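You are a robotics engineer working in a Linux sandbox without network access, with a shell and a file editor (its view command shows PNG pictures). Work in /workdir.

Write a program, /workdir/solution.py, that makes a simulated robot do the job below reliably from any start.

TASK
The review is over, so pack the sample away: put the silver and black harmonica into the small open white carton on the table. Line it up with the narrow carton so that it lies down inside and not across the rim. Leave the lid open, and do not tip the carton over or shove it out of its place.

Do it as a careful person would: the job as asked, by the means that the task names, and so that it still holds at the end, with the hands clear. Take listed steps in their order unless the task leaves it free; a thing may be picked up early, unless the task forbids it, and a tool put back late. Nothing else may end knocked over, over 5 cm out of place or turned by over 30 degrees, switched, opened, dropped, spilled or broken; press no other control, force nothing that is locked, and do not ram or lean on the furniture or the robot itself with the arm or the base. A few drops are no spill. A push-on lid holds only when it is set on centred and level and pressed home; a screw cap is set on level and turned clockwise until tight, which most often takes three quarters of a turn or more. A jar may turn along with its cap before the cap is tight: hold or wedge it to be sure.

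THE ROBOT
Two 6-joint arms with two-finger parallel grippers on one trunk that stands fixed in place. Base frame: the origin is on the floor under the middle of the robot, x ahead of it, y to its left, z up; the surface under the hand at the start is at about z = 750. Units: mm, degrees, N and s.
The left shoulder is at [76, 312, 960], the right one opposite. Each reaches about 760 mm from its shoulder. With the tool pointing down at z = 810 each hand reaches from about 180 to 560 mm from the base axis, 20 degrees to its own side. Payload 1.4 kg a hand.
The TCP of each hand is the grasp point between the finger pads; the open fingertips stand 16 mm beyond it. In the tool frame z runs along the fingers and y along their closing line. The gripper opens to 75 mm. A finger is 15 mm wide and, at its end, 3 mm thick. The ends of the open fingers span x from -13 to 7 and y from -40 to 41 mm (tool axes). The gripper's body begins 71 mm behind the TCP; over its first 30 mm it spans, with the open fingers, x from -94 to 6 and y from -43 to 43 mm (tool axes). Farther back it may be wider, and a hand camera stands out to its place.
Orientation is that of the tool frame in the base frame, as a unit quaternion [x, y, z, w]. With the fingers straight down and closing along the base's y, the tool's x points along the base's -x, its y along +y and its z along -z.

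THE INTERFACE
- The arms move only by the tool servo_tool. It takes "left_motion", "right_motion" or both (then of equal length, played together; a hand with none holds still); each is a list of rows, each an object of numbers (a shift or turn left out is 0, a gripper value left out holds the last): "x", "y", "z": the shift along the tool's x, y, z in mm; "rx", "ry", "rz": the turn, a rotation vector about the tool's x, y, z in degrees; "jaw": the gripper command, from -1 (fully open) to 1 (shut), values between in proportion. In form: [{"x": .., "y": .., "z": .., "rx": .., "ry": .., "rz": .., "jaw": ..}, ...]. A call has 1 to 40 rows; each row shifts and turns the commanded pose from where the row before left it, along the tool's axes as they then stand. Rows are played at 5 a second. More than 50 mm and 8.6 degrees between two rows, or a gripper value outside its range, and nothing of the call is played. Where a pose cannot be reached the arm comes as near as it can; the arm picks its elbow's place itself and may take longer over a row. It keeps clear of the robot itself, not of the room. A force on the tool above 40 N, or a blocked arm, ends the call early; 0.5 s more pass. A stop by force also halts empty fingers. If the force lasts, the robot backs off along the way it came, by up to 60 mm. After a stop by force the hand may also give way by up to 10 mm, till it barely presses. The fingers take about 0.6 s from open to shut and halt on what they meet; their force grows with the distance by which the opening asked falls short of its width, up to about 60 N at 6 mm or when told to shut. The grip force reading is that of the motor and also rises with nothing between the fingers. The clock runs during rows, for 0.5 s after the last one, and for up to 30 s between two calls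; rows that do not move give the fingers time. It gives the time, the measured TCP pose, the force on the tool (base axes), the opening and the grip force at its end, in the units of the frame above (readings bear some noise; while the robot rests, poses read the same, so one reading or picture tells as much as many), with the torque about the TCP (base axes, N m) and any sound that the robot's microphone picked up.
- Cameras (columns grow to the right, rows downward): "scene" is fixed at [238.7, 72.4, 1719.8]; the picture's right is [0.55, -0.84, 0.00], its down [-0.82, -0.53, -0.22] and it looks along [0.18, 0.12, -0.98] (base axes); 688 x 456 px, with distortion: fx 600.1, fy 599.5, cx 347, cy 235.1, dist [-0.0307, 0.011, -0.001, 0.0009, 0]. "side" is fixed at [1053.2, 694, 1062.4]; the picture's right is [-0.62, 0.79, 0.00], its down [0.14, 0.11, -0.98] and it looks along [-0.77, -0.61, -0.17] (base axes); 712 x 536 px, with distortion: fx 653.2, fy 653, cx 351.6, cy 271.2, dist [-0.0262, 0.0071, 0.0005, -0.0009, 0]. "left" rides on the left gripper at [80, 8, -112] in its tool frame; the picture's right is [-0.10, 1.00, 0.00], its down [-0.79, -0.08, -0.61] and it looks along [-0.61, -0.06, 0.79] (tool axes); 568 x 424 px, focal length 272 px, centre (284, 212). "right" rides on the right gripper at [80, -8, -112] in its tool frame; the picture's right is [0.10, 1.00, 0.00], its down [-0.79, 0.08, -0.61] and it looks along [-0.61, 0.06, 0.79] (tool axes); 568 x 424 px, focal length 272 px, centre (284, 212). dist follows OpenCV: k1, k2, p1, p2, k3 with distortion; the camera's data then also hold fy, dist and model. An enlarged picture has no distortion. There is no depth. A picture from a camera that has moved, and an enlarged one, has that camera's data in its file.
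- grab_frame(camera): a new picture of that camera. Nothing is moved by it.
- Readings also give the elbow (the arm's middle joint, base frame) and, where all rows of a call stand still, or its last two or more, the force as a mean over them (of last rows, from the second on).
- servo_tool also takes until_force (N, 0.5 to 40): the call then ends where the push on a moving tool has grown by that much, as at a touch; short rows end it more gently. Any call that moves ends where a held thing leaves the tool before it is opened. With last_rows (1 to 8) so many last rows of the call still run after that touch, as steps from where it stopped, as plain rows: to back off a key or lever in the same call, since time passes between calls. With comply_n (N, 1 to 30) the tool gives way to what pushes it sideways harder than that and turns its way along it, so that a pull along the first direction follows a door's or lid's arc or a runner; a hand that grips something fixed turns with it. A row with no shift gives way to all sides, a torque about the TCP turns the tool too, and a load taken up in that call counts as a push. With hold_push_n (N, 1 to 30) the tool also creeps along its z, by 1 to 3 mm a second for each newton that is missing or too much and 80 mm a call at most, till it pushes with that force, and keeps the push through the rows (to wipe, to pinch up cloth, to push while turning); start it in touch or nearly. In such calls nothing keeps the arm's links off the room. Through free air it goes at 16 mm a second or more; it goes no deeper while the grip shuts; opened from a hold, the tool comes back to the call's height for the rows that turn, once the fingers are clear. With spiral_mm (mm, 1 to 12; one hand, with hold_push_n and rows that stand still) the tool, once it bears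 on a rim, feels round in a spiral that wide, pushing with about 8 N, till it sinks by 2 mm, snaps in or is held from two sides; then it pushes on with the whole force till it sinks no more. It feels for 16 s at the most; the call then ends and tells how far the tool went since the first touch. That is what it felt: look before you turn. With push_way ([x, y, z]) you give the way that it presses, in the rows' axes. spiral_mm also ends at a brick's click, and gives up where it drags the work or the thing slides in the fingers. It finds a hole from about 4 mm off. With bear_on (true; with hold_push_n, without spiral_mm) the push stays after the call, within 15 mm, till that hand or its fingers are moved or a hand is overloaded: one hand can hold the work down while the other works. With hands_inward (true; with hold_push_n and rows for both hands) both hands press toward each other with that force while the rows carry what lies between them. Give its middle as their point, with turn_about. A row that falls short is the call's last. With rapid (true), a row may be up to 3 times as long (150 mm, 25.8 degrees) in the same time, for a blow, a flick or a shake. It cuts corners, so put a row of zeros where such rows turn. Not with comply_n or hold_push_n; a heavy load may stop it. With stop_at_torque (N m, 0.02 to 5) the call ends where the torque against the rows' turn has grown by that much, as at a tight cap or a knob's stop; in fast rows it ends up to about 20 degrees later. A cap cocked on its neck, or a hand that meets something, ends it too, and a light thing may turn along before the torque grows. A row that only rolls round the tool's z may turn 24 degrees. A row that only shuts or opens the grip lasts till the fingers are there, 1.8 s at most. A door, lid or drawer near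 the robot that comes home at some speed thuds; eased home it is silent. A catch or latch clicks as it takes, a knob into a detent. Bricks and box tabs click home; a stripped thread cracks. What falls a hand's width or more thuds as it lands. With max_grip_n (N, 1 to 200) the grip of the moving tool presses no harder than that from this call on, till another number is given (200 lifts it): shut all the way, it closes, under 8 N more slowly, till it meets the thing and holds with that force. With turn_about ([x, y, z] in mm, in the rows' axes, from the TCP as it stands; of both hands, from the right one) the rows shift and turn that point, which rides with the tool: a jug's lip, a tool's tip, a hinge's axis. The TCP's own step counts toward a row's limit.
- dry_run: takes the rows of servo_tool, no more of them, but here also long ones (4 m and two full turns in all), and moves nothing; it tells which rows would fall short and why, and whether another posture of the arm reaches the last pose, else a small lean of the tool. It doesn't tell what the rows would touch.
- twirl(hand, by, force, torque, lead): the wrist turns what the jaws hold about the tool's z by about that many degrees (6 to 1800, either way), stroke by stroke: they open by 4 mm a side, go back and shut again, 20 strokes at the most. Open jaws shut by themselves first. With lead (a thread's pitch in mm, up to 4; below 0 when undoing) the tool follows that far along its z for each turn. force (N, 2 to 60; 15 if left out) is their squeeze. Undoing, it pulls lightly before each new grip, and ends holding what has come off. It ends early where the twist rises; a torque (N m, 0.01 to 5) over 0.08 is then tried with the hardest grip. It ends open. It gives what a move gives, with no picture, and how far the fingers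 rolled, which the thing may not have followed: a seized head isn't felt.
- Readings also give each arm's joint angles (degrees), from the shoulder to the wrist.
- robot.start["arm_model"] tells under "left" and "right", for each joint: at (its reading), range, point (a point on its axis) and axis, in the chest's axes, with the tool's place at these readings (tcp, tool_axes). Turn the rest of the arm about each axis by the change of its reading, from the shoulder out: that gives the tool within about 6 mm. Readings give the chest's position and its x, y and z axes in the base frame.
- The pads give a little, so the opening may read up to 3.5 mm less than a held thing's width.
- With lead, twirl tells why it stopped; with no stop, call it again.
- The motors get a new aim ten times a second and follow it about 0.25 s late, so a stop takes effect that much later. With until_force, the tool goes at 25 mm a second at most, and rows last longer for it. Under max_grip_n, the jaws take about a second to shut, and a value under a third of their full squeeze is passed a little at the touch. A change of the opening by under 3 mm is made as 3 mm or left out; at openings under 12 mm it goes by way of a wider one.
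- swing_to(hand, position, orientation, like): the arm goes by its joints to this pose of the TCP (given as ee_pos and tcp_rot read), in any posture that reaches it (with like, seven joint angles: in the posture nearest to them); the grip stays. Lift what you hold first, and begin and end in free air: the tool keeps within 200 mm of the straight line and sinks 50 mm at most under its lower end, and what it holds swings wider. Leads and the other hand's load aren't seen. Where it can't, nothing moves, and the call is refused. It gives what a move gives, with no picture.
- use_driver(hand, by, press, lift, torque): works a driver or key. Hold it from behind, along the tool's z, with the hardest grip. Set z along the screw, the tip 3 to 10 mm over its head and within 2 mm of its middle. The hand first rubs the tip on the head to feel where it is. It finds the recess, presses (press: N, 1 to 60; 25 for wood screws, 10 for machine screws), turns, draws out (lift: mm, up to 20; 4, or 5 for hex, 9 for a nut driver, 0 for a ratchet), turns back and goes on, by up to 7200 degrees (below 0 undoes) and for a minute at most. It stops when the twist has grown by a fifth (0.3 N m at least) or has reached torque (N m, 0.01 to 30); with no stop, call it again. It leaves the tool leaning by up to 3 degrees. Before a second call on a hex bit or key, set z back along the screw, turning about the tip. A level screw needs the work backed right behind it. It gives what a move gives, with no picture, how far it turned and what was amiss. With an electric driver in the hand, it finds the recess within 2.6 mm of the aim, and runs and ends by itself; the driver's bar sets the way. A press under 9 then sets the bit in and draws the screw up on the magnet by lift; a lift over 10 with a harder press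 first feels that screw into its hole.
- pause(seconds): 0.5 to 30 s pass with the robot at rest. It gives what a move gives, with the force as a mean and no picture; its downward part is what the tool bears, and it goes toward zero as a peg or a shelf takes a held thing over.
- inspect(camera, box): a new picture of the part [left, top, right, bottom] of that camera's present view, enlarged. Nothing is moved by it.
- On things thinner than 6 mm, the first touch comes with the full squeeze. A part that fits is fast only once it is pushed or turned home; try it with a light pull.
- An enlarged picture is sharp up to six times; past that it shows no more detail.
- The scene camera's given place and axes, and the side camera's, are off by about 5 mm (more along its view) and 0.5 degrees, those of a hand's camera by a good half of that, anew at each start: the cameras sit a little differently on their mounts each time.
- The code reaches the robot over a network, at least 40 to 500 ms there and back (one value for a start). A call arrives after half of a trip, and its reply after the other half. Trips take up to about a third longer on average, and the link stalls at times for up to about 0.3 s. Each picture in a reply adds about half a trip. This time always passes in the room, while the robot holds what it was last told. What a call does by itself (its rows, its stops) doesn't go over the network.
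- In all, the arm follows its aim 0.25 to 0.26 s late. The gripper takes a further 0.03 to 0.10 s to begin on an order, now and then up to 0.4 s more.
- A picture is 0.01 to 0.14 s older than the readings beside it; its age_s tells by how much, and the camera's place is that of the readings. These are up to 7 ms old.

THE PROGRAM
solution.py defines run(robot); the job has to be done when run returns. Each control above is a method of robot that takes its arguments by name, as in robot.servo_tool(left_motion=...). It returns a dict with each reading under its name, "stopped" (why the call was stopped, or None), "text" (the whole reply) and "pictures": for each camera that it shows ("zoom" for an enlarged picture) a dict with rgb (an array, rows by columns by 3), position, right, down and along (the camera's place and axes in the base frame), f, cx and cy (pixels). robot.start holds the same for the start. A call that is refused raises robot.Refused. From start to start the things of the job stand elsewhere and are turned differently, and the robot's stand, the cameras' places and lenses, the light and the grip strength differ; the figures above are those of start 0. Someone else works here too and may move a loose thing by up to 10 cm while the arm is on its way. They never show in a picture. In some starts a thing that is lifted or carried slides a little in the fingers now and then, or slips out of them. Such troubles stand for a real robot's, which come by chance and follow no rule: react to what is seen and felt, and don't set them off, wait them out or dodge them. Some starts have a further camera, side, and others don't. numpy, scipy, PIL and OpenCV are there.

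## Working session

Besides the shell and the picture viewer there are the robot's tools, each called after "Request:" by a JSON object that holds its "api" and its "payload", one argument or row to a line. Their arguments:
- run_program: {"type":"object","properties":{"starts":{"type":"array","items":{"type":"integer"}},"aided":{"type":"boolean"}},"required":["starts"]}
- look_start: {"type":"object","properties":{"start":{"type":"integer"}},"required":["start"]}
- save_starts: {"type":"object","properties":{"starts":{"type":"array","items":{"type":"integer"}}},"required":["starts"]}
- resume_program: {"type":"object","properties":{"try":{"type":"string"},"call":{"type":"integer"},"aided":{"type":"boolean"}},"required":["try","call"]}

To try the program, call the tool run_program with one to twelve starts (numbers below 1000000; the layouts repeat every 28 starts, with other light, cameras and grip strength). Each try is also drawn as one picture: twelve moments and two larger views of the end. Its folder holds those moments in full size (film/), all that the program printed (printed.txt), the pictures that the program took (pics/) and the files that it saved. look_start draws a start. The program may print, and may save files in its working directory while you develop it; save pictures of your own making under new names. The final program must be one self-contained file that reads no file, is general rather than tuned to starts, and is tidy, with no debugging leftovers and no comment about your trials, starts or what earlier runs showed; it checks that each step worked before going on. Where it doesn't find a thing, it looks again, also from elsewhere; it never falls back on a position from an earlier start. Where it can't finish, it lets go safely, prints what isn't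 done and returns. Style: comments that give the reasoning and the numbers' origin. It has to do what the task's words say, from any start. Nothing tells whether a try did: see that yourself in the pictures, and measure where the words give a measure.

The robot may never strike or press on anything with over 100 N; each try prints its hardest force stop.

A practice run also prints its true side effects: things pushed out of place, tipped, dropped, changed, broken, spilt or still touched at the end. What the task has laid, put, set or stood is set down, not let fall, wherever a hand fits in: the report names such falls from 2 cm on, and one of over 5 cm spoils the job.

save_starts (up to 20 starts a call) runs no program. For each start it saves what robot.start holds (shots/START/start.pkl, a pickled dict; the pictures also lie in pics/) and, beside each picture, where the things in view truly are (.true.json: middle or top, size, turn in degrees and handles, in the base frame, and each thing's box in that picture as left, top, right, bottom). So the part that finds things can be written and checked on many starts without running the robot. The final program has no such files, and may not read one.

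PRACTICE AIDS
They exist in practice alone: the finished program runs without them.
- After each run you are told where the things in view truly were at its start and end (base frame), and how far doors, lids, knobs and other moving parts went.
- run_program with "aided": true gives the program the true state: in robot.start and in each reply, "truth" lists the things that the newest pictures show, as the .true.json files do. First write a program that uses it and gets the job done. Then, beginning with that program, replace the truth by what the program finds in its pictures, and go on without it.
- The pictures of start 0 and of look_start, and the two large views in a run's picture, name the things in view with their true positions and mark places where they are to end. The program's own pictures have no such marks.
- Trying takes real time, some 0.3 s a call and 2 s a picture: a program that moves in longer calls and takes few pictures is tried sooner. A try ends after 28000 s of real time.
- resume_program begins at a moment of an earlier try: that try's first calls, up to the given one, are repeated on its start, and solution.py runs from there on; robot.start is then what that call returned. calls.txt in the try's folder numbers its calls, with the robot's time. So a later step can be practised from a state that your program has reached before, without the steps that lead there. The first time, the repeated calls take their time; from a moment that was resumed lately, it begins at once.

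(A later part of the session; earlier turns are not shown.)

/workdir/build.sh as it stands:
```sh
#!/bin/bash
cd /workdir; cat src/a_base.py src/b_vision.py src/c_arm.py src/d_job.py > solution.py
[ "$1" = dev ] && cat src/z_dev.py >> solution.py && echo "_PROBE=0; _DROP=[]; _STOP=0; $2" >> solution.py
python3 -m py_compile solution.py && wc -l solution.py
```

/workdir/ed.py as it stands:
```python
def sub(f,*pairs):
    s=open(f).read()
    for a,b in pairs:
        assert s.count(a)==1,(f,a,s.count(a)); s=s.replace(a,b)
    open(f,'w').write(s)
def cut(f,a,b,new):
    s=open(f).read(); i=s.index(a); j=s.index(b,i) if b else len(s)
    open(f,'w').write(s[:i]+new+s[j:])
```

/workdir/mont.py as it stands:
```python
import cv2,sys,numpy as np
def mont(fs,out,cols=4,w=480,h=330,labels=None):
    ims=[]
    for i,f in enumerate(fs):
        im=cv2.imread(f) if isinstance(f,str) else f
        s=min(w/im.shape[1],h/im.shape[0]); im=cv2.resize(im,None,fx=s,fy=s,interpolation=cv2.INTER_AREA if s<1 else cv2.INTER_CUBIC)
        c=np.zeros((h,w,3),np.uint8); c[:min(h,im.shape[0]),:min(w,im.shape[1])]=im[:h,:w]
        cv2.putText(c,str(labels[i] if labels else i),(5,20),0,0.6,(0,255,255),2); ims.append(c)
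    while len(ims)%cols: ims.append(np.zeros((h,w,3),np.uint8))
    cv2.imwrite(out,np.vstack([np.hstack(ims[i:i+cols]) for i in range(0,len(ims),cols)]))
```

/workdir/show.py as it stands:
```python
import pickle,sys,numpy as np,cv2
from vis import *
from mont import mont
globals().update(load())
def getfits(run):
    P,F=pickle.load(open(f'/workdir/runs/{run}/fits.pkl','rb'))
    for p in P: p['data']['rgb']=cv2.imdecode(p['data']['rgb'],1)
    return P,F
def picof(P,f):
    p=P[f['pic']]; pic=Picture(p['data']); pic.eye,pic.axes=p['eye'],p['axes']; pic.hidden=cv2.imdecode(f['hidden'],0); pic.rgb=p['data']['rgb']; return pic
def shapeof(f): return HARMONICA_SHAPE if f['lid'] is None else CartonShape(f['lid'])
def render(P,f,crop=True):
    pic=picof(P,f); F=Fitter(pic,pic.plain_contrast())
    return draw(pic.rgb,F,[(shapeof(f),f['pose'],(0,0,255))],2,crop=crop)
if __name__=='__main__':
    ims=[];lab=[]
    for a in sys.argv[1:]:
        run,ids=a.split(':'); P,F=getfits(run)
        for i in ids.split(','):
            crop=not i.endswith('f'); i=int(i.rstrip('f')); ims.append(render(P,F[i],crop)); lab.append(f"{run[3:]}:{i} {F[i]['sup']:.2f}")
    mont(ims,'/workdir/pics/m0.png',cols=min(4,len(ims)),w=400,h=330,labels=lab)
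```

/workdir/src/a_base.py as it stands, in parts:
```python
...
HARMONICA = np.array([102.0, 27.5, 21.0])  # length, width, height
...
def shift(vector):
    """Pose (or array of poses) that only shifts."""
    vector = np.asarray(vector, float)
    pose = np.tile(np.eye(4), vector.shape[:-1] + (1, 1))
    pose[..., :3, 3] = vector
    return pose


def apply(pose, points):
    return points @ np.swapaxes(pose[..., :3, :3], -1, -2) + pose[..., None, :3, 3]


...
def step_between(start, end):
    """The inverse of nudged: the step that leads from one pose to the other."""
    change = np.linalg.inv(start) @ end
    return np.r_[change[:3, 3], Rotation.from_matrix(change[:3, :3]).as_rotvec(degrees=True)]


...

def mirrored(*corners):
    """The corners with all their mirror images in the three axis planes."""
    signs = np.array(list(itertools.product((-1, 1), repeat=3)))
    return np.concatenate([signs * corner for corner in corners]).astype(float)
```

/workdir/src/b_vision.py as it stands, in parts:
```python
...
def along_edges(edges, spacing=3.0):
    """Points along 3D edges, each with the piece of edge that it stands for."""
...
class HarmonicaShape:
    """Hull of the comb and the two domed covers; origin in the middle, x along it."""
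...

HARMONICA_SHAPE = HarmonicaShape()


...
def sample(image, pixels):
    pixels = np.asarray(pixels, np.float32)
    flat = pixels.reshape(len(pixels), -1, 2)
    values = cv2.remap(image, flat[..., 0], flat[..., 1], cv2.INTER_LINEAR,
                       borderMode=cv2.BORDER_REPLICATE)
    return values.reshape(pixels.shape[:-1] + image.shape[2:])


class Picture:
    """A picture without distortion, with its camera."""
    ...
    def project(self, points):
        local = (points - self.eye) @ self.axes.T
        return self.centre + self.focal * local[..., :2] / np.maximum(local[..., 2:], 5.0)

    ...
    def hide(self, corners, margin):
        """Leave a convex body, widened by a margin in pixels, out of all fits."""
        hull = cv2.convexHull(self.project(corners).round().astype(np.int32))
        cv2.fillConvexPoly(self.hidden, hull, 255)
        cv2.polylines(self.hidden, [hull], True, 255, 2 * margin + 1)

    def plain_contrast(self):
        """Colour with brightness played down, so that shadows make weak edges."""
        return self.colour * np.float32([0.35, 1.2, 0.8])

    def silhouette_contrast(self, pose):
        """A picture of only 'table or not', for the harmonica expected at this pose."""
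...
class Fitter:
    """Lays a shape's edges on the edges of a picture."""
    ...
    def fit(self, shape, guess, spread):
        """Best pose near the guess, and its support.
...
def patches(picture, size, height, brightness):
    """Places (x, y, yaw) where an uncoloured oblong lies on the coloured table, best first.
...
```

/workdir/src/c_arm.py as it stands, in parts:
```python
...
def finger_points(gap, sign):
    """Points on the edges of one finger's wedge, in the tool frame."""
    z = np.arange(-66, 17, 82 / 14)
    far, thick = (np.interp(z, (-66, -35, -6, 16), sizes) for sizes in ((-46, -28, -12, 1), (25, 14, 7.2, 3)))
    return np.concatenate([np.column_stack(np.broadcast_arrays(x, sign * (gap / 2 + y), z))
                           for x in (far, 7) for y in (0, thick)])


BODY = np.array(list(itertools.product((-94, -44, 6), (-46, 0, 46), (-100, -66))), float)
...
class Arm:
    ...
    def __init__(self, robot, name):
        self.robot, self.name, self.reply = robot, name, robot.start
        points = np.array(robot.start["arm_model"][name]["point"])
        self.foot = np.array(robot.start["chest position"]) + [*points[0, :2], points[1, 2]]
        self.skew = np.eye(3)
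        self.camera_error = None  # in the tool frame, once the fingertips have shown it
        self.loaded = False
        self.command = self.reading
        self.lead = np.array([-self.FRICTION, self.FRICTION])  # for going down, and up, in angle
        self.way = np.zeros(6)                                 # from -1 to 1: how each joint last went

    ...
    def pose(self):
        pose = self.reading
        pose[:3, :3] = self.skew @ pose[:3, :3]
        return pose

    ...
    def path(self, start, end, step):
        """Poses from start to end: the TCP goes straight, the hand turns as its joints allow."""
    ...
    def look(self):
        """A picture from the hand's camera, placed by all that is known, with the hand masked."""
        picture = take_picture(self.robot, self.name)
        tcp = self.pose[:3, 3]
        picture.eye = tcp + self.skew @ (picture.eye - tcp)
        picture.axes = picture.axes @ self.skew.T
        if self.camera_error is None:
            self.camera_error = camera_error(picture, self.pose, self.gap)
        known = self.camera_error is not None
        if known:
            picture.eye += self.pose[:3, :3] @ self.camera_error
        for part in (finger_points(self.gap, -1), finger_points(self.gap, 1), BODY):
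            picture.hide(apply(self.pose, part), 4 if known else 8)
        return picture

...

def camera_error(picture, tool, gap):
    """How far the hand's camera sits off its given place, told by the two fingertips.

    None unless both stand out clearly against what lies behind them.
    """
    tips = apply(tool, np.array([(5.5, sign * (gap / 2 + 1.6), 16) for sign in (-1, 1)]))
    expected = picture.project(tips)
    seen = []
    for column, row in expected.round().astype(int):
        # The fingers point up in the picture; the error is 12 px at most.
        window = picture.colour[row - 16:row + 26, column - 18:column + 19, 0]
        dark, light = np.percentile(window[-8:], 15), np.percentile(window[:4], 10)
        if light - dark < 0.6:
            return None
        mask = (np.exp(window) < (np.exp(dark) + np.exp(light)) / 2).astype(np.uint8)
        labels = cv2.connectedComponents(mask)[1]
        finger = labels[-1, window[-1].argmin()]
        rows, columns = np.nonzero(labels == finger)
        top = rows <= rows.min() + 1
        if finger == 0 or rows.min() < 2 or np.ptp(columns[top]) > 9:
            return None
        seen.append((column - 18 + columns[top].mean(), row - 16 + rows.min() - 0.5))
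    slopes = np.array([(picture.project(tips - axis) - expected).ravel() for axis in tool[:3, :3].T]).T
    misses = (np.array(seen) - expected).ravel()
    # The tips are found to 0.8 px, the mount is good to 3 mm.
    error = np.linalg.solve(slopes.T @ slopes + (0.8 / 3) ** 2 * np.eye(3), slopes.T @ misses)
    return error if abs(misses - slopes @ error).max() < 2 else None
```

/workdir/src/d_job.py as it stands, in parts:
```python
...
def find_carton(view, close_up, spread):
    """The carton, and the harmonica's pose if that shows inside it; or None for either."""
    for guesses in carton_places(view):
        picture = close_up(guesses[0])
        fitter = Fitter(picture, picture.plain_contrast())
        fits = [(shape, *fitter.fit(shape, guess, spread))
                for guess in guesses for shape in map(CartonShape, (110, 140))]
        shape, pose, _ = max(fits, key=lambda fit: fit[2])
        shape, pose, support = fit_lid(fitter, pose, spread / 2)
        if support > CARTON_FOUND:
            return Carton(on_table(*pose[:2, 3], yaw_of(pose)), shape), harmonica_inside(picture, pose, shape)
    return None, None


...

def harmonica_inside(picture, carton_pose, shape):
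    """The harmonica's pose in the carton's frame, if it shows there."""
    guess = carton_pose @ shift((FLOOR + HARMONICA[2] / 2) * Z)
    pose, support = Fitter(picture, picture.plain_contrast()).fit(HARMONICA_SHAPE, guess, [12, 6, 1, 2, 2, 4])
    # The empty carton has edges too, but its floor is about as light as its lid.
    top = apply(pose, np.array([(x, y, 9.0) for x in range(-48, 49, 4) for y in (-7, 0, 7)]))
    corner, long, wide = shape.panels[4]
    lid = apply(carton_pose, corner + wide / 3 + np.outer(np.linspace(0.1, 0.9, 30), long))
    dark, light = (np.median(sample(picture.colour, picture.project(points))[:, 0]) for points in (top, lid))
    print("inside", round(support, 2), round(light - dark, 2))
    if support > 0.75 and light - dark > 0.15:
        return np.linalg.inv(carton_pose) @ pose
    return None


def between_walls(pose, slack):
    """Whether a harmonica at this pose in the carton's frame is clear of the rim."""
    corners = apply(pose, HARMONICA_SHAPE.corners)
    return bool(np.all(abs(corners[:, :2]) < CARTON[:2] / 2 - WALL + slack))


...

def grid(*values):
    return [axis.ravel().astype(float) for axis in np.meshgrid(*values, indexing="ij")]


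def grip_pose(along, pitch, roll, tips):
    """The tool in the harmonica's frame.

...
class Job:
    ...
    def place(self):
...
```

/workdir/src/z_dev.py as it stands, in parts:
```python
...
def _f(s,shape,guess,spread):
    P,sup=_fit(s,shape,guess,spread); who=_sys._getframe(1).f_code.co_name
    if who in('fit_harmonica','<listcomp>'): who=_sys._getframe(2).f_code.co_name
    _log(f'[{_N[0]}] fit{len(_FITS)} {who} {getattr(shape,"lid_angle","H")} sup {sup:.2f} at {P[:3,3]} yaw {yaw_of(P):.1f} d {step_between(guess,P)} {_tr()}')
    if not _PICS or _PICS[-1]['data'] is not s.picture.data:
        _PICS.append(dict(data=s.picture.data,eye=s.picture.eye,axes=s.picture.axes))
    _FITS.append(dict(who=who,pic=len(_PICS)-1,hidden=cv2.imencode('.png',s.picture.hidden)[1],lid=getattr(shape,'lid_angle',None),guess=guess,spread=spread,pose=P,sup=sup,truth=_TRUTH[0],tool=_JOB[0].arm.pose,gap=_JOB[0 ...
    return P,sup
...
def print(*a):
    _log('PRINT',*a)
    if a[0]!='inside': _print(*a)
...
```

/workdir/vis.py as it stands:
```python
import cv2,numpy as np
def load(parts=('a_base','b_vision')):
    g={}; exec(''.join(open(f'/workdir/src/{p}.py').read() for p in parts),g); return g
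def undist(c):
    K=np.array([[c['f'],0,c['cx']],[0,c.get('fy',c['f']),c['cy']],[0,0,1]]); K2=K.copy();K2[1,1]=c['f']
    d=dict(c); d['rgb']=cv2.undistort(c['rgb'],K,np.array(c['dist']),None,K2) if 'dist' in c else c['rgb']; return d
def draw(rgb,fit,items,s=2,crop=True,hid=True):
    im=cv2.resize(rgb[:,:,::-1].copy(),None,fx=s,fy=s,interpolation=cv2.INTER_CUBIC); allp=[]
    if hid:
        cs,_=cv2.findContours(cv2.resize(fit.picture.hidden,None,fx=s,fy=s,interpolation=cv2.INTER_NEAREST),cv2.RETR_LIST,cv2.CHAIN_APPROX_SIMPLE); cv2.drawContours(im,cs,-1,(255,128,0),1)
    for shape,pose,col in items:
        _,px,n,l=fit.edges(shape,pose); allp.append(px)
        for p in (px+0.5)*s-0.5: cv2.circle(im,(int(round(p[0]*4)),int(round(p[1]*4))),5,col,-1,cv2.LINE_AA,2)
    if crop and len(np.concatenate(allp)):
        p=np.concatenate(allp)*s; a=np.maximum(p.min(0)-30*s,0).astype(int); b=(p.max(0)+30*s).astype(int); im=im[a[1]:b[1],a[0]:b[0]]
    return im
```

```bash
cd /workdir; python3 - <<'E'
from ed import *
cut('src/c_arm.py','\n\ndef camera_error(',None,'')
sub('src/c_arm.py',
("""        self.camera_error = None  # in the tool frame, once the fingertips have shown it
""","""        self.camera_error, self.camera_support = np.zeros(3), 0.6  # in the tool frame
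"""),
("""        if self.camera_error is None:
            self.camera_error = camera_error(picture, self.pose, self.gap)
        known = self.camera_error is not None
        if known:
            picture.eye += self.pose[:3, :3] @ self.camera_error
        for part in (finger_points(self.gap, -1), finger_points(self.gap, 1), BODY):
            picture.hide(apply(self.pose, part), 4 if known else 8)
""","""        if not self.loaded:
            # Where the fingers show tells how far the camera sits off its given place.
            # The clearest view of them counts; they are dark, so brightness is enough.
            fitter = Fitter(picture, 0.15 * picture.colour[..., :1])
            fingers, support = fitter.fit(FingersShape(self.gap), self.pose, [4, 3, 5, 0.01, 0.01, 0.01])
            if support > self.camera_support:
                self.camera_error, self.camera_support = -step_between(self.pose, fingers)[:3], support
        picture.eye += self.pose[:3, :3] @ self.camera_error
        for part in (finger_points(self.gap, -1), finger_points(self.gap, 1), BODY):
            picture.hide(apply(self.pose, part), 4)
"""))
sub('src/b_vision.py',
("""HARMONICA_SHAPE = HarmonicaShape()
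""","""class FingersShape:
    \"\"\"The ends of both fingers as the hand's own camera sees them, in the tool frame.\"\"\"

    def __init__(self, gap):
        # Down the back of a finger, across its tip, and up the far edge of its pad.
        line = np.array([(5.5, 7.05, -10), (5.5, 2.45, 16), (5.5, 0, 16), (-11.2, 0, 10.5), (-19, 0, -4.4)])
        lines = [(line + gap / 2 * Y) * [1, sign, 1] for sign in (-1, 1)]
        self.edges = [edge for line in lines for edge in zip(line, line[1:])]

    def outline(self, eye):
        return along_edges(self.edges, spacing=1.0)


HARMONICA_SHAPE = HarmonicaShape()
"""))
sub('src/z_dev.py',("""    if who in('fit_harmonica',""","""    if who=='look': return P,sup
    if who in('fit_harmonica',"""))
E
grep -n "harmonica_inside" runs/014_start107/log.txt | head -3 | cut -c1-100;  grep -n "harmonica_inside" runs/014_start103/log.txt | cut -c1-100; grep -n "harmonica_inside" runs/014_start111/log.txt | cut -c1-100
```

```text
8:[4] fit4 harmonica_inside H sup 0.48 at [574.4 -66.7 756.4] yaw -25.7 d [21.8  4.1 -0.   0.  -0.  
48:[32] fit20 harmonica_inside H sup 0.98 at [547.4 -64.7 754.5] yaw -25.6 d [-2.6 -3.1 -0.1 -0.7  0
76:[49] fit38 harmonica_inside H sup 0.99 at [547.4 -64.9 754.2] yaw -25.6 d [-2.6 -3.2 -0.1 -0.9  0
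8:[4] fit4 harmonica_inside H sup 0.57 at [ 580.1 -109.9  753. ] yaw -26.6 d [15.   9.   0.   0.4 -0
48:[32] fit20 harmonica_inside H sup 0.99 at [ 555.2 -110.4  750.3] yaw -27.1 d [-6.8 -1.3  0.   2.6
8:[4] fit4 harmonica_inside H sup 0.61 at [ 565.  -104.6  755. ] yaw -26.1 d [10.3  7.7  0.   0.5 -0
48:[32] fit20 harmonica_inside H sup 0.96 at [ 554.5 -108.6  753. ] yaw -25.8 d [ 1.   0.1  0.1  2.2
```

```bash
cd /workdir; python3 show.py 014_start107:4,20 014_start103:4,20 014_start111:4,20 012_start7:14 2>&1 | tail -3; grep -n "harmonica_inside" runs/012_start7/log.txt | cut -c1-100; ls runs/012_start7/pics | head -50
```

```text
8:[4] fit4 harmonica_inside H sup 0.48 at [561.9 -73.8 756.4] yaw -26.9 d [13.6 -5.5 -0.   0.  -0.1 
41:[25] fit16 harmonica_inside H sup 0.80 at [554.4 -48.6 755.1] yaw -19.0 d [-2.2 12.2  0.1 -0.9 -0
000_left.json
000_left.png
000_right.json
000_right.png
000_scene.json
000_scene.png
000_side.json
000_side.png
004_zoom.json
004_zoom.png
005_zoom.json
005_zoom.png
006_zoom.json
006_zoom.png
009_zoom.json
009_zoom.png
011_zoom.json
011_zoom.png
015_zoom.json
015_zoom.png
018_zoom.json
018_zoom.png
021_zoom.json
021_zoom.png
022_zoom.json
022_zoom.png
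025_zoom.json
025_zoom.png
029_zoom.json
029_zoom.png
030_zoom.json
030_zoom.png
031_zoom.json
031_zoom.png
033_zoom.json
033_zoom.png
034_zoom.json
034_zoom.png
035_zoom.json
035_zoom.png
```

View /workdir/pics/m0.png

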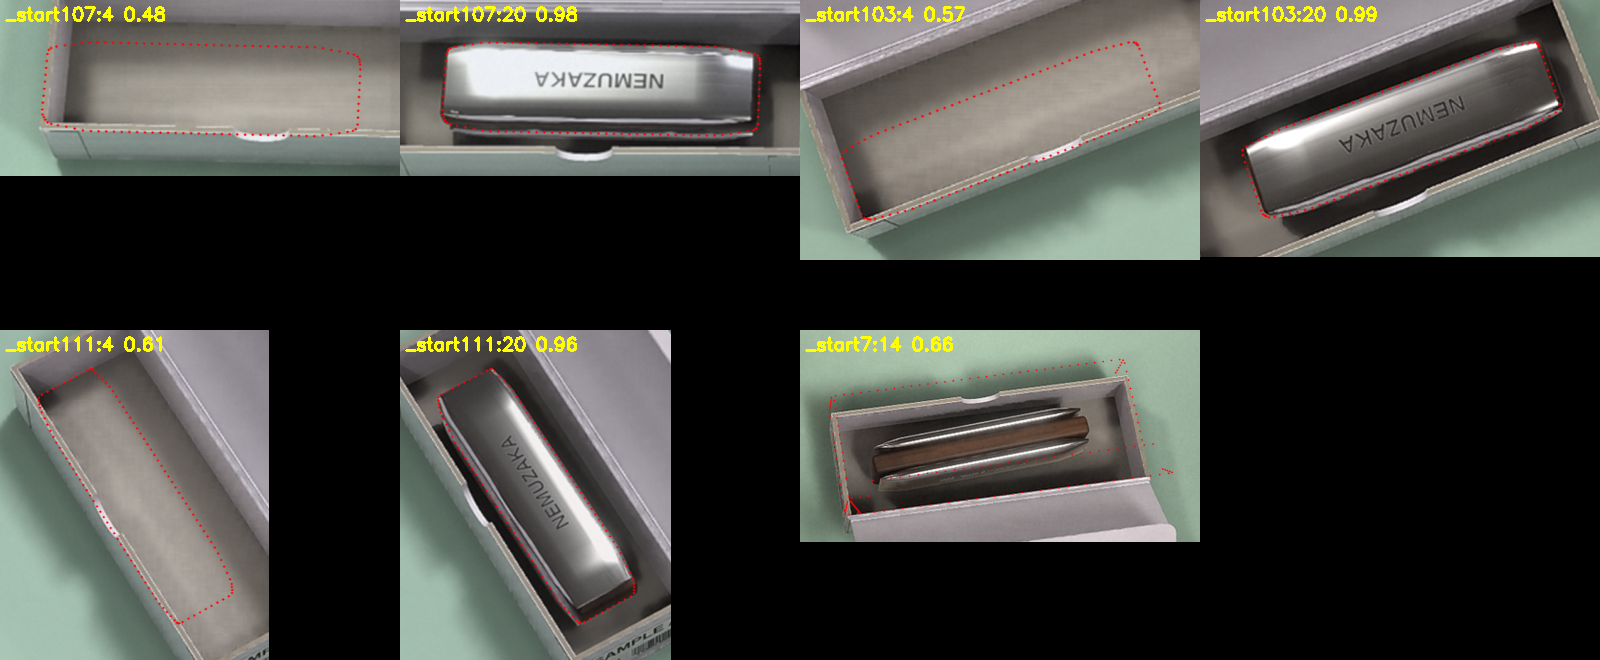

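```bash
cd /workdir; cat > t_in.py <<'E'
from t_fing import *
res={}
for run in sorted(os.path.basename(d) for d in glob.glob('runs/01[01234]_start*')):
    P,F=getfits(run); n=0
    for f in F:
        if f['who']=='harmonica_inside' and f['truth']:
            T={t['name']:t for t in f['truth']}
            if 'harmonica' not in T or 'carton' not in T: continue
            full=np.hypot(*(np.array(T['harmonica']['centre'])-T['carton']['centre'])[:2])<30
            pic=picof(P,f); Fi=Fitter(pic,pic.plain_contrast())
            pts=apply(f['guess'],np.array([(x,y,9.) for x in range(-54,55,2) for y in range(-16,17,1)]))
            px=pic.project(pts); l=sample(pic.colour,px)[:,0]
            g=np.hypot(sample(Fi.dx,px)[:,0],sample(Fi.dy,px)[:,0])
            res.setdefault(full,[]).append((f['sup'],np.ptp(np.percentile(l,(5,95))),g.mean()*100,np.percentile(g,80)*100)); n+=1
            if n>2: break
np.set_printoptions(precision=2)
for k,v in res.items(): v=np.array(v); print(k,len(v)); print(np.percentile(v,(0,10,50,90,100),axis=0).T)
E
python3 t_in.py
```

```text
False 27
[[0.48 0.49 0.51 0.59 0.61]
 [0.36 0.42 0.56 0.6  0.82]
 [0.34 0.34 0.38 0.41 0.47]
 [0.49 0.53 0.59 0.62 0.71]]
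True 22
[[0.8  0.95 0.98 0.99 0.99]
 [1.32 1.45 1.61 1.81 1.86]
 [2.05 2.2  2.56 2.87 3.75]
 [2.94 3.43 3.99 5.28 7.24]]
```

```bash
cd /workdir; python3 - <<'E'
from ed import *
cut('src/d_job.py','def harmonica_inside(','def between_walls(','''def harmonica_inside(picture, carton_pose):
    """The harmonica's pose in the carton's frame, if it shows there."""
    guess = carton_pose @ shift((FLOOR + HARMONICA[2] / 2) * Z)
    # Log brightness varies by under 0.8 over the bare floor; steel and shadow give over 1.3.
    x, y = grid(range(-54, 55, 2), range(-16, 17))
    light = sample(picture.colour, picture.project(apply(guess, np.column_stack([x, y, 9 + 0 * x]))))[:, 0]
    if np.ptp(np.percentile(light, (5, 95))) < 0.9:
        return None
    pose, support = Fitter(picture, picture.plain_contrast()).fit(HARMONICA_SHAPE, guess, [12, 6, 1, 2, 2, 4])
    return np.linalg.inv(carton_pose) @ pose if support > 0.75 else None


''')
sub('src/d_job.py',("harmonica_inside(picture, pose, shape)","harmonica_inside(picture, pose)"),
('''def grid(*values):
    return [axis.ravel().astype(float) for axis in np.meshgrid(*values, indexing="ij")]


''',''))
sub('src/a_base.py',('''def mirrored(''','''def grid(*values):
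    """All combinations of the values, as one array for each of them."""
    return [axis.ravel().astype(float) for axis in np.meshgrid(*values, indexing="ij")]


def mirrored('''))
E
./build.sh dev "_DROP=[15,25,30,35,42];_STOP=1"
```

```text
1144 solution.py
```

Request:
{"api": "run_program", "payload": {
  "starts": [35],
  "aided": true
}}

```text
start 35: the program ran to its end; ended at 42 s after 29 calls; force stops 0; side effects: none; picture: runs/015_start35/film.png
truly, at the start (base frame, mm): harmonica middle [600.0, 130.0, 761.0], turned -90.0 degrees; carton middle [550.0, -53.0, 765.0], turned -26.0 degrees; small carton lid middle [530.0, -93.0, 797.0], turned to 140.0 degrees (shut 0.0, open 150.0); scale power button middle [494.0, -304.0, 768.0], slid to -0.0 (shut 0.0, open 2.0); tare button middle [494.0, -396.0, 768.0], slid to -0.0 (shut 0.0, open 2.0); digital scale middle [550.0, -350.0, 760.0], turned -90.0 degrees; pocket clip middle [673.0, -98.0, 752.0], turned -94.0 degrees; zip bag middle [680.0, -103.0, 754.0], its own corners [[665.0, -69.0, 752.0], [657.0, -131.0, 754.0], [697.0, -135.0, 755.0], [703.0, -73.0, 755.0]], 100% lying open; calliper slider middle [483.0, -494.0, 757.0], slid to 12.0 (shut 0.0, open 145.0)
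truly, at the end (base frame, mm): harmonica middle [567.0, -7.0, 765.0], turned -14.0 degrees; carton middle [549.0, -53.0, 765.0], turned -26.0 degrees; scale power button middle [494.0, -304.0, 768.0], slid to -0.0 (shut 0.0, open 2.0); tare button middle [494.0, -396.0, 768.0], slid to -0.0 (shut 0.0, open 2.0); calliper slider middle [483.0, -494.0, 757.0], slid to 12.0 (shut 0.0, open 145.0); digital scale middle [550.0, -350.0, 760.0], turned -90.0 degrees; digital calliper middle [474.0, -551.0, 754.0], turned -90.0 degrees; small carton lid middle [530.0, -93.0, 797.0], turned to 140.2 degrees (shut 0.0, open 150.0)
truly, parts that move: small carton lid turns from 0 (shut) to 150 (open) degrees: 140 at the start, 140 to 140.2 on the way, 140.2 at the end; scale power button slides from 0 (shut) to 2 (open) mm: -0 at the start, -0 to -0 on the way, -0 at the end; tare button slides from 0 (shut) to 2 (open) mm: -0 at the start, -0 to -0 on the way, -0 at the end; calliper slider slides from 0 (shut) to 145 (open) mm: 12 at the start, 12 to 12 on the way, 12 at the end; turntable button slides from 0 (shut) to 2 (open) mm: -0 at the start, -0 to -0 on the way, -0 at the end
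DROP 25 H[567.0, -7.0, 765.0]y-14.0t90 C[549.0, -53.0, 765.0]y-26.0t0
Starting again: dropped on purpose.
```

Request:
{"api": "run_program", "payload": {
  "starts": [63,91,119,38,66],
  "aided": true
}}

```text
start 63: the program ran to its end; ended at 47 s after 29 calls; force stops 0; side effects: none; picture: runs/016_start63/film.png
truly, at the start (base frame, mm): harmonica middle [600.0, 130.0, 761.0], turned -90.0 degrees; carton middle [550.0, -53.0, 765.0], turned -26.0 degrees; small carton lid middle [530.0, -93.0, 797.0], turned to 140.0 degrees (shut 0.0, open 150.0); scale power button middle [494.0, -304.0, 768.0], slid to -0.0 (shut 0.0, open 2.0); tare button middle [494.0, -396.0, 768.0], slid to -0.0 (shut 0.0, open 2.0); digital scale middle [550.0, -350.0, 760.0], turned -90.0 degrees; pocket clip middle [673.0, -98.0, 752.0], turned -94.0 degrees; zip bag middle [680.0, -103.0, 754.0], its own corners [[665.0, -69.0, 752.0], [657.0, -131.0, 754.0], [697.0, -135.0, 755.0], [703.0, -73.0, 755.0]], 100% lying open
truly, at the end (base frame, mm): harmonica middle [622.0, 78.0, 765.0], turned -43.0 degrees; carton middle [551.0, -54.0, 765.0], turned -25.0 degrees; scale power button middle [494.0, -304.0, 768.0], slid to -0.0 (shut 0.0, open 2.0); tare button middle [494.0, -396.0, 768.0], slid to -0.0 (shut 0.0, open 2.0); calliper slider middle [483.0, -494.0, 757.0], slid to 12.0 (shut 0.0, open 145.0); digital scale middle [550.0, -350.0, 760.0], turned -90.0 degrees; video light middle [171.0, 779.0, 879.0], turned -90.0 degrees; digital calliper middle [474.0, -551.0, 754.0], turned -90.0 degrees; small carton lid middle [532.0, -94.0, 797.0], turned to 140.2 degrees (shut 0.0, open 150.0); battery pack middle [114.0, 709.0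, 1001.0], turned -90.0 degrees
truly, parts that move: small carton lid turns from 0 (shut) to 150 (open) degrees: 140 at the start, 140 to 140.2 on the way, 140.2 at the end; scale power button slides from 0 (shut) to 2 (open) mm: -0 at the start, -0 to -0 on the way, -0 at the end; tare button slides from 0 (shut) to 2 (open) mm: -0 at the start, -0 to -0 on the way, -0 at the end; calliper slider slides from 0 (shut) to 145 (open) mm: 12 at the start, 12 to 12 on the way, 12 at the end; turntable button slides from 0 (shut) to 2 (open) mm: -0 at the start, -0 to -0 on the way, -0 at the end
DROP 30 H[622.0, 78.0, 765.0]y-43.0t90 C[551.0, -54.0, 765.0]y-25.0t0
Starting again: dropped on purpose.

start 91: the program ran to its end; ended at 95 s after 53 calls; force stops 0; side effects: none; picture: runs/016_start91/film.png
truly, at the start (base frame, mm): harmonica middle [600.0, 130.0, 761.0], turned -90.0 degrees; carton middle [550.0, -53.0, 765.0], turned -26.0 degrees; small carton lid middle [530.0, -93.0, 797.0], turned to 140.0 degrees (shut 0.0, open 150.0); scale power button middle [494.0, -304.0, 768.0], slid to -0.0 (shut 0.0, open 2.0); tare button middle [494.0, -396.0, 768.0], slid to -0.0 (shut 0.0, open 2.0); digital scale middle [550.0, -350.0, 760.0], turned -90.0 degrees
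truly, at the end (base frame, mm): harmonica middle [599.0, 49.0, 765.0], turned -11.0 degrees; carton middle [549.0, -55.0, 765.0], turned -26.0 degrees; scale power button middle [494.0, -304.0, 768.0], slid to -0.0 (shut 0.0, open 2.0); tare button middle [494.0, -396.0, 768.0], slid to -0.0 (shut 0.0, open 2.0); calliper slider middle [483.0, -494.0, 757.0], slid to 12.0 (shut 0.0, open 145.0); digital scale middle [550.0, -350.0, 760.0], turned -90.0 degrees; video light middle [171.0, 779.0, 879.0], turned -90.0 degrees; digital calliper middle [474.0, -551.0, 754.0], turned -90.0 degrees; small carton lid middle [529.0, -95.0, 797.0], turned to 140.2 degrees (shut 0.0, open 150.0)
truly, parts that move: small carton lid turns from 0 (shut) to 150 (open) degrees: 140 at the start, 140 to 140.2 on the way, 140.2 at the end; scale power button slides from 0 (shut) to 2 (open) mm: -0 at the start, -0 to -0 on the way, -0 at the end; tare button slides from 0 (shut) to 2 (open) mm: -0 at the start, -0 to -0 on the way, -0 at the end; calliper slider slides from 0 (shut) to 145 (open) mm: 12 at the start, 12 to 12 on the way, 12 at the end; turntable button slides from 0 (shut) to 2 (open) mm: -0 at the start, -0 to -0 on the way, -0 at the end
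Starting again: the left arm was stopped: stopped in row 5 (left hand): the held thing left the tool; the commanded pose is now the measured one.
DROP 35 H[599.0, 49.0, 765.0]y-11.0t90 C[549.0, -55.0, 765.0]y-26.0t0
Starting again: dropped on purpose.

start 119: the program ran to its end; ended at 42 s after 26 calls; force stops 0; side effects: none; picture: runs/016_start119/film.png
truly, at the start (base frame, mm): harmonica middle [600.0, 130.0, 761.0], turned -90.0 degrees; carton middle [550.0, -53.0, 765.0], turned -26.0 degrees; small carton lid middle [530.0, -93.0, 797.0], turned to 140.0 degrees (shut 0.0, open 150.0); scale power button middle [494.0, -304.0, 768.0], slid to -0.0 (shut 0.0, open 2.0); tare button middle [494.0, -396.0, 768.0], slid to -0.0 (shut 0.0, open 2.0); digital scale middle [550.0, -350.0, 760.0], turned -90.0 degrees; pocket clip middle [673.0, -98.0, 752.0], turned -94.0 degrees; zip bag middle [680.0, -103.0, 754.0], its own corners [[665.0, -69.0, 752.0], [657.0, -131.0, 754.0], [697.0, -135.0, 755.0], [703.0, -73.0, 755.0]], 100% lying open; clip screw middle [689.0, -84.0, 752.0], turned -62.0 degrees; clip screw middle [690.0, -92.0, 752.0], turned 13.0 degrees
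truly, at the end (base frame, mm): harmonica middle [608.0, 99.0, 761.0], turned -8.0 degrees; carton middle [551.0, -54.0, 765.0], turned -27.0 degrees; scale power button middle [494.0, -304.0, 768.0], slid to -0.0 (shut 0.0, open 2.0); tare button middle [494.0, -396.0, 768.0], slid to -0.0 (shut 0.0, open 2.0); calliper slider middle [483.0, -494.0, 757.0], slid to 12.0 (shut 0.0, open 145.0); digital scale middle [550.0, -350.0, 760.0], turned -90.0 degrees; digital calliper middle [474.0, -551.0, 754.0], turned -90.0 degrees; small carton lid middle [531.0, -94.0, 797.0], turned to 140.4 degrees (shut 0.0, open 150.0)
truly, parts that move: small carton lid turns from 0 (shut) to 150 (open) degrees: 140 at the start, 140 to 140.4 on the way, 140.4 at the end; scale power button slides from 0 (shut) to 2 (open) mm: -0 at the start, -0 to -0 on the way, -0 at the end; tare button slides from 0 (shut) to 2 (open) mm: -0 at the start, -0 to -0 on the way, -0 at the end; calliper slider slides from 0 (shut) to 145 (open) mm: 12 at the start, 12 to 12 on the way, 12 at the end
DROP 42 H[608.0, 99.0, 761.0]y-8.0t180 C[551.0, -54.0, 765.0]y-27.0t0
Starting again: dropped on purpose.

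start 38: the program ran to its end; ended at 50 s after 29 calls; force stops 0; side effects: none; picture: runs/016_start38/film.png
truly, at the start (base frame, mm): harmonica middle [600.0, 130.0, 761.0], turned -90.0 degrees; carton middle [550.0, -53.0, 765.0], turned -26.0 degrees; small carton lid middle [530.0, -93.0, 797.0], turned to 140.0 degrees (shut 0.0, open 150.0); scale power button middle [494.0, -304.0, 768.0], slid to -0.0 (shut 0.0, open 2.0); tare button middle [494.0, -396.0, 768.0], slid to -0.0 (shut 0.0, open 2.0); digital scale middle [550.0, -350.0, 760.0], turned -90.0 degrees; pocket clip middle [673.0, -98.0, 752.0], turned -94.0 degrees; zip bag middle [680.0, -103.0, 754.0], its own corners [[665.0, -69.0, 752.0], [657.0, -131.0, 754.0], [697.0, -135.0, 755.0], [703.0, -73.0, 755.0]], 100% lying open; clip screw middle [689.0, -84.0, 752.0], turned -62.0 degrees
truly, at the end (base frame, mm): harmonica middle [553.0, -36.0, 767.0], turned -22.0 degrees; carton middle [555.0, -49.0, 765.0], turned -23.0 degrees; scale power button middle [494.0, -304.0, 768.0], slid to -0.0 (shut 0.0, open 2.0); tare button middle [494.0, -396.0, 768.0], slid to -0.0 (shut 0.0, open 2.0); calliper slider middle [483.0, -494.0, 757.0], slid to 12.0 (shut 0.0, open 145.0); digital scale middle [550.0, -350.0, 760.0], turned -90.0 degrees; video light middle [171.0, 779.0, 879.0], turned -90.0 degrees; digital calliper middle [474.0, -551.0, 754.0], turned -90.0 degrees; small carton lid middle [537.0, -91.0, 797.0], turned to 141.6 degrees (shut 0.0, open 150.0)
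truly, parts that move: small carton lid turns from 0 (shut) to 150 (open) degrees: 140 at the start, 140 to 141.6 on the way, 141.6 at the end; scale power button slides from 0 (shut) to 2 (open) mm: -0 at the start, -0 to -0 on the way, -0 at the end; tare button slides from 0 (shut) to 2 (open) mm: -0 at the start, -0 to -0 on the way, -0 at the end; calliper slider slides from 0 (shut) to 145 (open) mm: 12 at the start, 12 to 12 on the way, 12 at the end
DROP 25 H[553.0, -36.0, 767.0]y-22.0t90 C[555.0, -49.0, 765.0]y-23.0t0
Starting again: dropped on purpose.

start 66: the program ran to its end; ended at 53 s after 26 calls; force stops 0; side effects: none; picture: runs/016_start66/film.png
truly, at the start (base frame, mm): harmonica middle [600.0, 130.0, 761.0], turned -90.0 degrees; carton middle [550.0, -53.0, 765.0], turned -26.0 degrees; small carton lid middle [530.0, -93.0, 797.0], turned to 140.0 degrees (shut 0.0, open 150.0); scale power button middle [494.0, -304.0, 768.0], slid to -0.0 (shut 0.0, open 2.0); tare button middle [494.0, -396.0, 768.0], slid to -0.0 (shut 0.0, open 2.0); digital scale middle [550.0, -350.0, 760.0], turned -90.0 degrees; pocket clip middle [673.0, -98.0, 752.0], turned -94.0 degrees; zip bag middle [680.0, -103.0, 754.0], its own corners [[665.0, -69.0, 752.0], [657.0, -131.0, 754.0], [697.0, -135.0, 755.0], [703.0, -73.0, 755.0]], 100% lying open; clip screw middle [689.0, -84.0, 752.0], turned -62.0 degrees; clip screw middle [690.0, -92.0, 752.0], turned 13.0 degrees; table cloth middle [721.0, 100.0, 750.0], its own corners [[449.0, 394.0, 751.0], [439.0, -214.0, 751.0], [992.0, -207.0, 751.0], [995.0, 407.0, 751.0]], 100% lying open
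truly, at the end (base frame, mm): harmonica middle [573.0, 20.0, 761.0], turned -25.0 degrees; carton middle [550.0, -53.0, 765.0], turned -24.0 degrees; scale power button middle [494.0, -304.0, 768.0], slid to -0.0 (shut 0.0, open 2.0); tare button middle [494.0, -396.0, 768.0], slid to -0.0 (shut 0.0, open 2.0); calliper slider middle [483.0, -494.0, 757.0], slid to 12.0 (shut 0.0, open 145.0); digital scale middle [550.0, -350.0, 760.0], turned -90.0 degrees; video light middle [171.0, 779.0, 879.0], turned -90.0 degrees; digital calliper middle [474.0, -551.0, 754.0], turned -90.0 degrees; small carton lid middle [531.0, -94.0, 797.0], turned to 140.3 degrees (shut 0.0, open 150.0); battery pack middle [114.0, 709.0, 1001.0], turned -90.0 degrees
truly, parts that move: small carton lid turns from 0 (shut) to 150 (open) degrees: 140 at the start, 140 to 140.3 on the way, 140.3 at the end; scale power button slides from 0 (shut) to 2 (open) mm: -0 at the start, -0 to -0 on the way, -0 at the end; tare button slides from 0 (shut) to 2 (open) mm: -0 at the start, -0 to -0 on the way, -0 at the end; calliper slider slides from 0 (shut) to 145 (open) mm: 12 at the start, 12 to 12 on the way, 12 at the end
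DROP 30 H[573.0, 20.0, 761.0]y-25.0t180 C[550.0, -53.0, 765.0]y-24.0t0
Starting again: dropped on purpose.
```

```bash
cd /workdir; cat > t_edge.py <<'E'
from t_fing import *
import copy
E_=HarmonicaShape(); E_.corners=HARMONICA_SHAPE.corners[:,[0,2,1]]; E_.hull=ConvexHull(E_.corners)
ims=[];lab=[]
for run in sorted(os.path.basename(d) for d in glob.glob('runs/01[123456]_start*')):
    P,F=getfits(run); out=[]
    fs=[f for f in F if f['who'] in('find_harmonica','harmonica_inside') and f['truth']]
    for f in fs:
        T={t['name']:t for t in f['truth']}
        if 'harmonica' not in T or np.hypot(*(np.array(T['harmonica']['centre'])-f['guess'][:3,3])[:2])>30: continue
        pic=picof(P,f)
        if pic.eye[2]<1400: continue
        ins=f['who']=='harmonica_inside'
        Fi=Fitter(pic,pic.plain_contrast() if ins else pic.silhouette_contrast(f['guess']))
        a=Fi.fit(HARMONICA_SHAPE,f['guess'],f['spread']); b=Fi.fit(E_,shift(2.1*Z)@f['guess'],f['spread'])
        t=T['harmonica']['tilt']; out.append(f"{'I' if ins else 'T'}{t}:{a[1]:.2f}/{b[1]:.2f}")
        if (t==90 or a[1]<b[1]+0.05) and len(ims)<12: ims.append(draw(pic.rgb,Fi,[(HARMONICA_SHAPE,a[0],(0,0,255)),(E_,b[0],(255,0,0))],2)); lab.append(run[9:]+out[-1])
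        if len(out)>=2: break
    print(run[9:],*out,end=' | ')
mont(ims,'/workdir/pics/m0.png',cols=4,w=380,h=300,labels=lab)
E
python3 t_edge.py
```

```text
12 T0:0.69/0.51 I90:0.86/0.96 | 13 T0:0.97/0.67 I0:0.98/0.80 | 16 T0:0.95/0.51 T0:0.68/0.70 | 2 T0:0.94/0.47 I0:0.99/0.85 | 4 T0:0.77/0.55 T0:0.88/0.50 | 5 T0:0.68/0.52 I0:0.98/0.91 | 7 T0:0.96/0.47 I90:0.80/0.93 | 100 T0:0.64/0.56 T0:0.65/0.53 | 101 T0:0.63/0.65 I0:0.99/0.94 | 102 T0:0.99/0.53 I0:0.98/0.92 | 103 T0:0.80/0.54 I0:0.99/0.89 | 104 T0:0.97/0.68 I0:0.95/0.82 | 105 T0:0.96/0.55 I0:0.99/0.79 | 106 T0:0.97/0.90 I0:0.97/0.82 | 107 T0:0.98/0.52 I0:0.98/0.94 | 108 T0:0.96/0.57 I0:0.98/0.82 | 109 T0:0.73/0.54 I0:0.99/0.98 | 110 T0:0.98/0.78 I0:0.96/0.82 | 111 T0:0.98/0.61 I0:0.96/0.82 | 113 T0:0.85/0.50 T0:0.84/0.51 | 35 T0:0.95/0.57 | 119 T0:0.96/0.53 T180:0.67/0.59 | 38 T0:0.96/0.86 | 63 T0:0.96/0.48 | 66 T0:0.91/0.52 T180:0.80/0.49 | 91 T0:0.57/0.54 T0:0.50/0.75 | 
```

View /workdir/pics/m0.png

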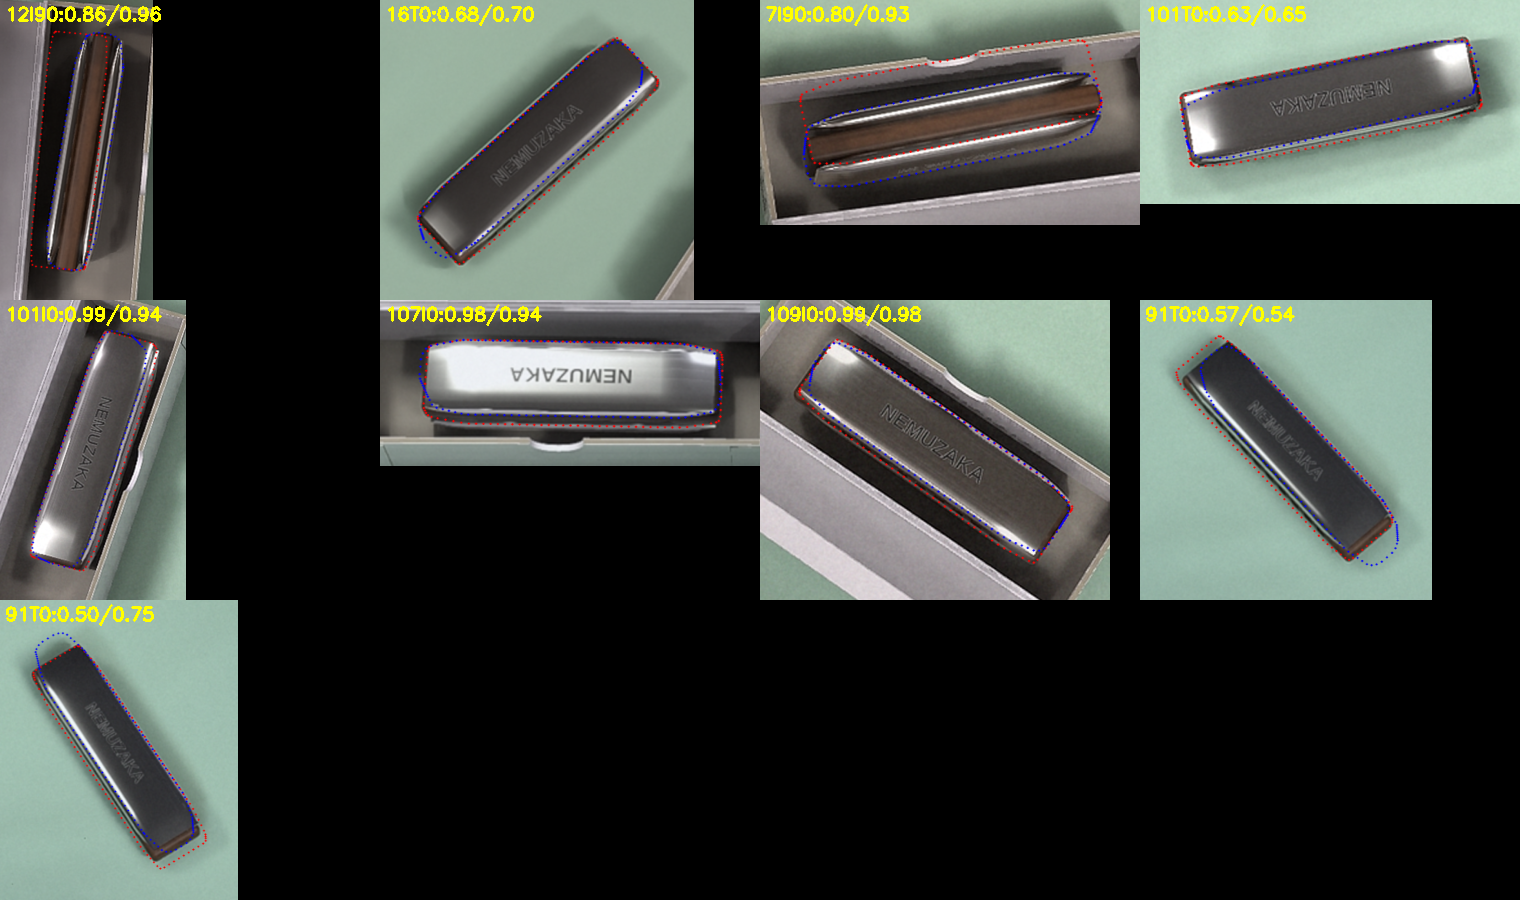

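```bash
cd /workdir; cat > /tmp/v.py <<'E'
import sys; sys.path.insert(0,'/workdir')
from t_fing import *
import json
ims=[];lab=[]
for run,H in (('015_start35',(567,-7,765)),('016_start63',(622,78,765)),('016_start91',(599,49,765)),('016_start38',(553,-36,767))):
    fs=sorted(glob.glob(f'runs/{run}/pics/*zoom.json')); n=0
    for f in fs[::-1]:
        d=json.load(open(f)); 
        if d['position'][2]<1400: continue
        d['rgb']=cv2.imread(f[:-4]+'png')[...,::-1]; pic=Picture(d); p=pic.project(np.array(H,float)); s=pic.focal/1000*110
        if pic.focal>800 and n: continue
        a=np.maximum(p-s,0).astype(int); b=(p+s).astype(int)
        ims.append(cv2.resize(d['rgb'][a[1]:b[1],a[0]:b[0],::-1],(380,380),interpolation=cv2.INTER_CUBIC)); lab.append(run[9:]+' '+f[-13:-10]); n+=1
        if pic.focal<800: print(run,np.round(patches(pic,HARMONICA[:2],14,(-1.8,-0.15)))); break
mont(ims,'/workdir/pics/m0.png',cols=4,w=380,h=380,labels=lab)
E
python3 /tmp/v.py
```

```text
Traceback (most recent call last):
  File "/tmp/v.py", line 13, in <module>
    ims.append(cv2.resize(d['rgb'][a[1]:b[1],a[0]:b[0],::-1],(380,380),interpolation=cv2.INTER_CUBIC)); lab.append(run[9:]+' '+f[-13:-10]); n+=1
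               ~~~~~~~~~~^^^^^^^^^^^^^^^^^^^^^^^^^^^^^^^^^^^^^^^^^^^^^^^^^^^^^^^^^^^^^^^^^^^^^^^^^^^^
cv2.error: OpenCV(4.12.0) /io/opencv/modules/imgproc/src/resize.cpp:4208: error: (-215:Assertion failed) !ssize.empty() in function 'resize'
```

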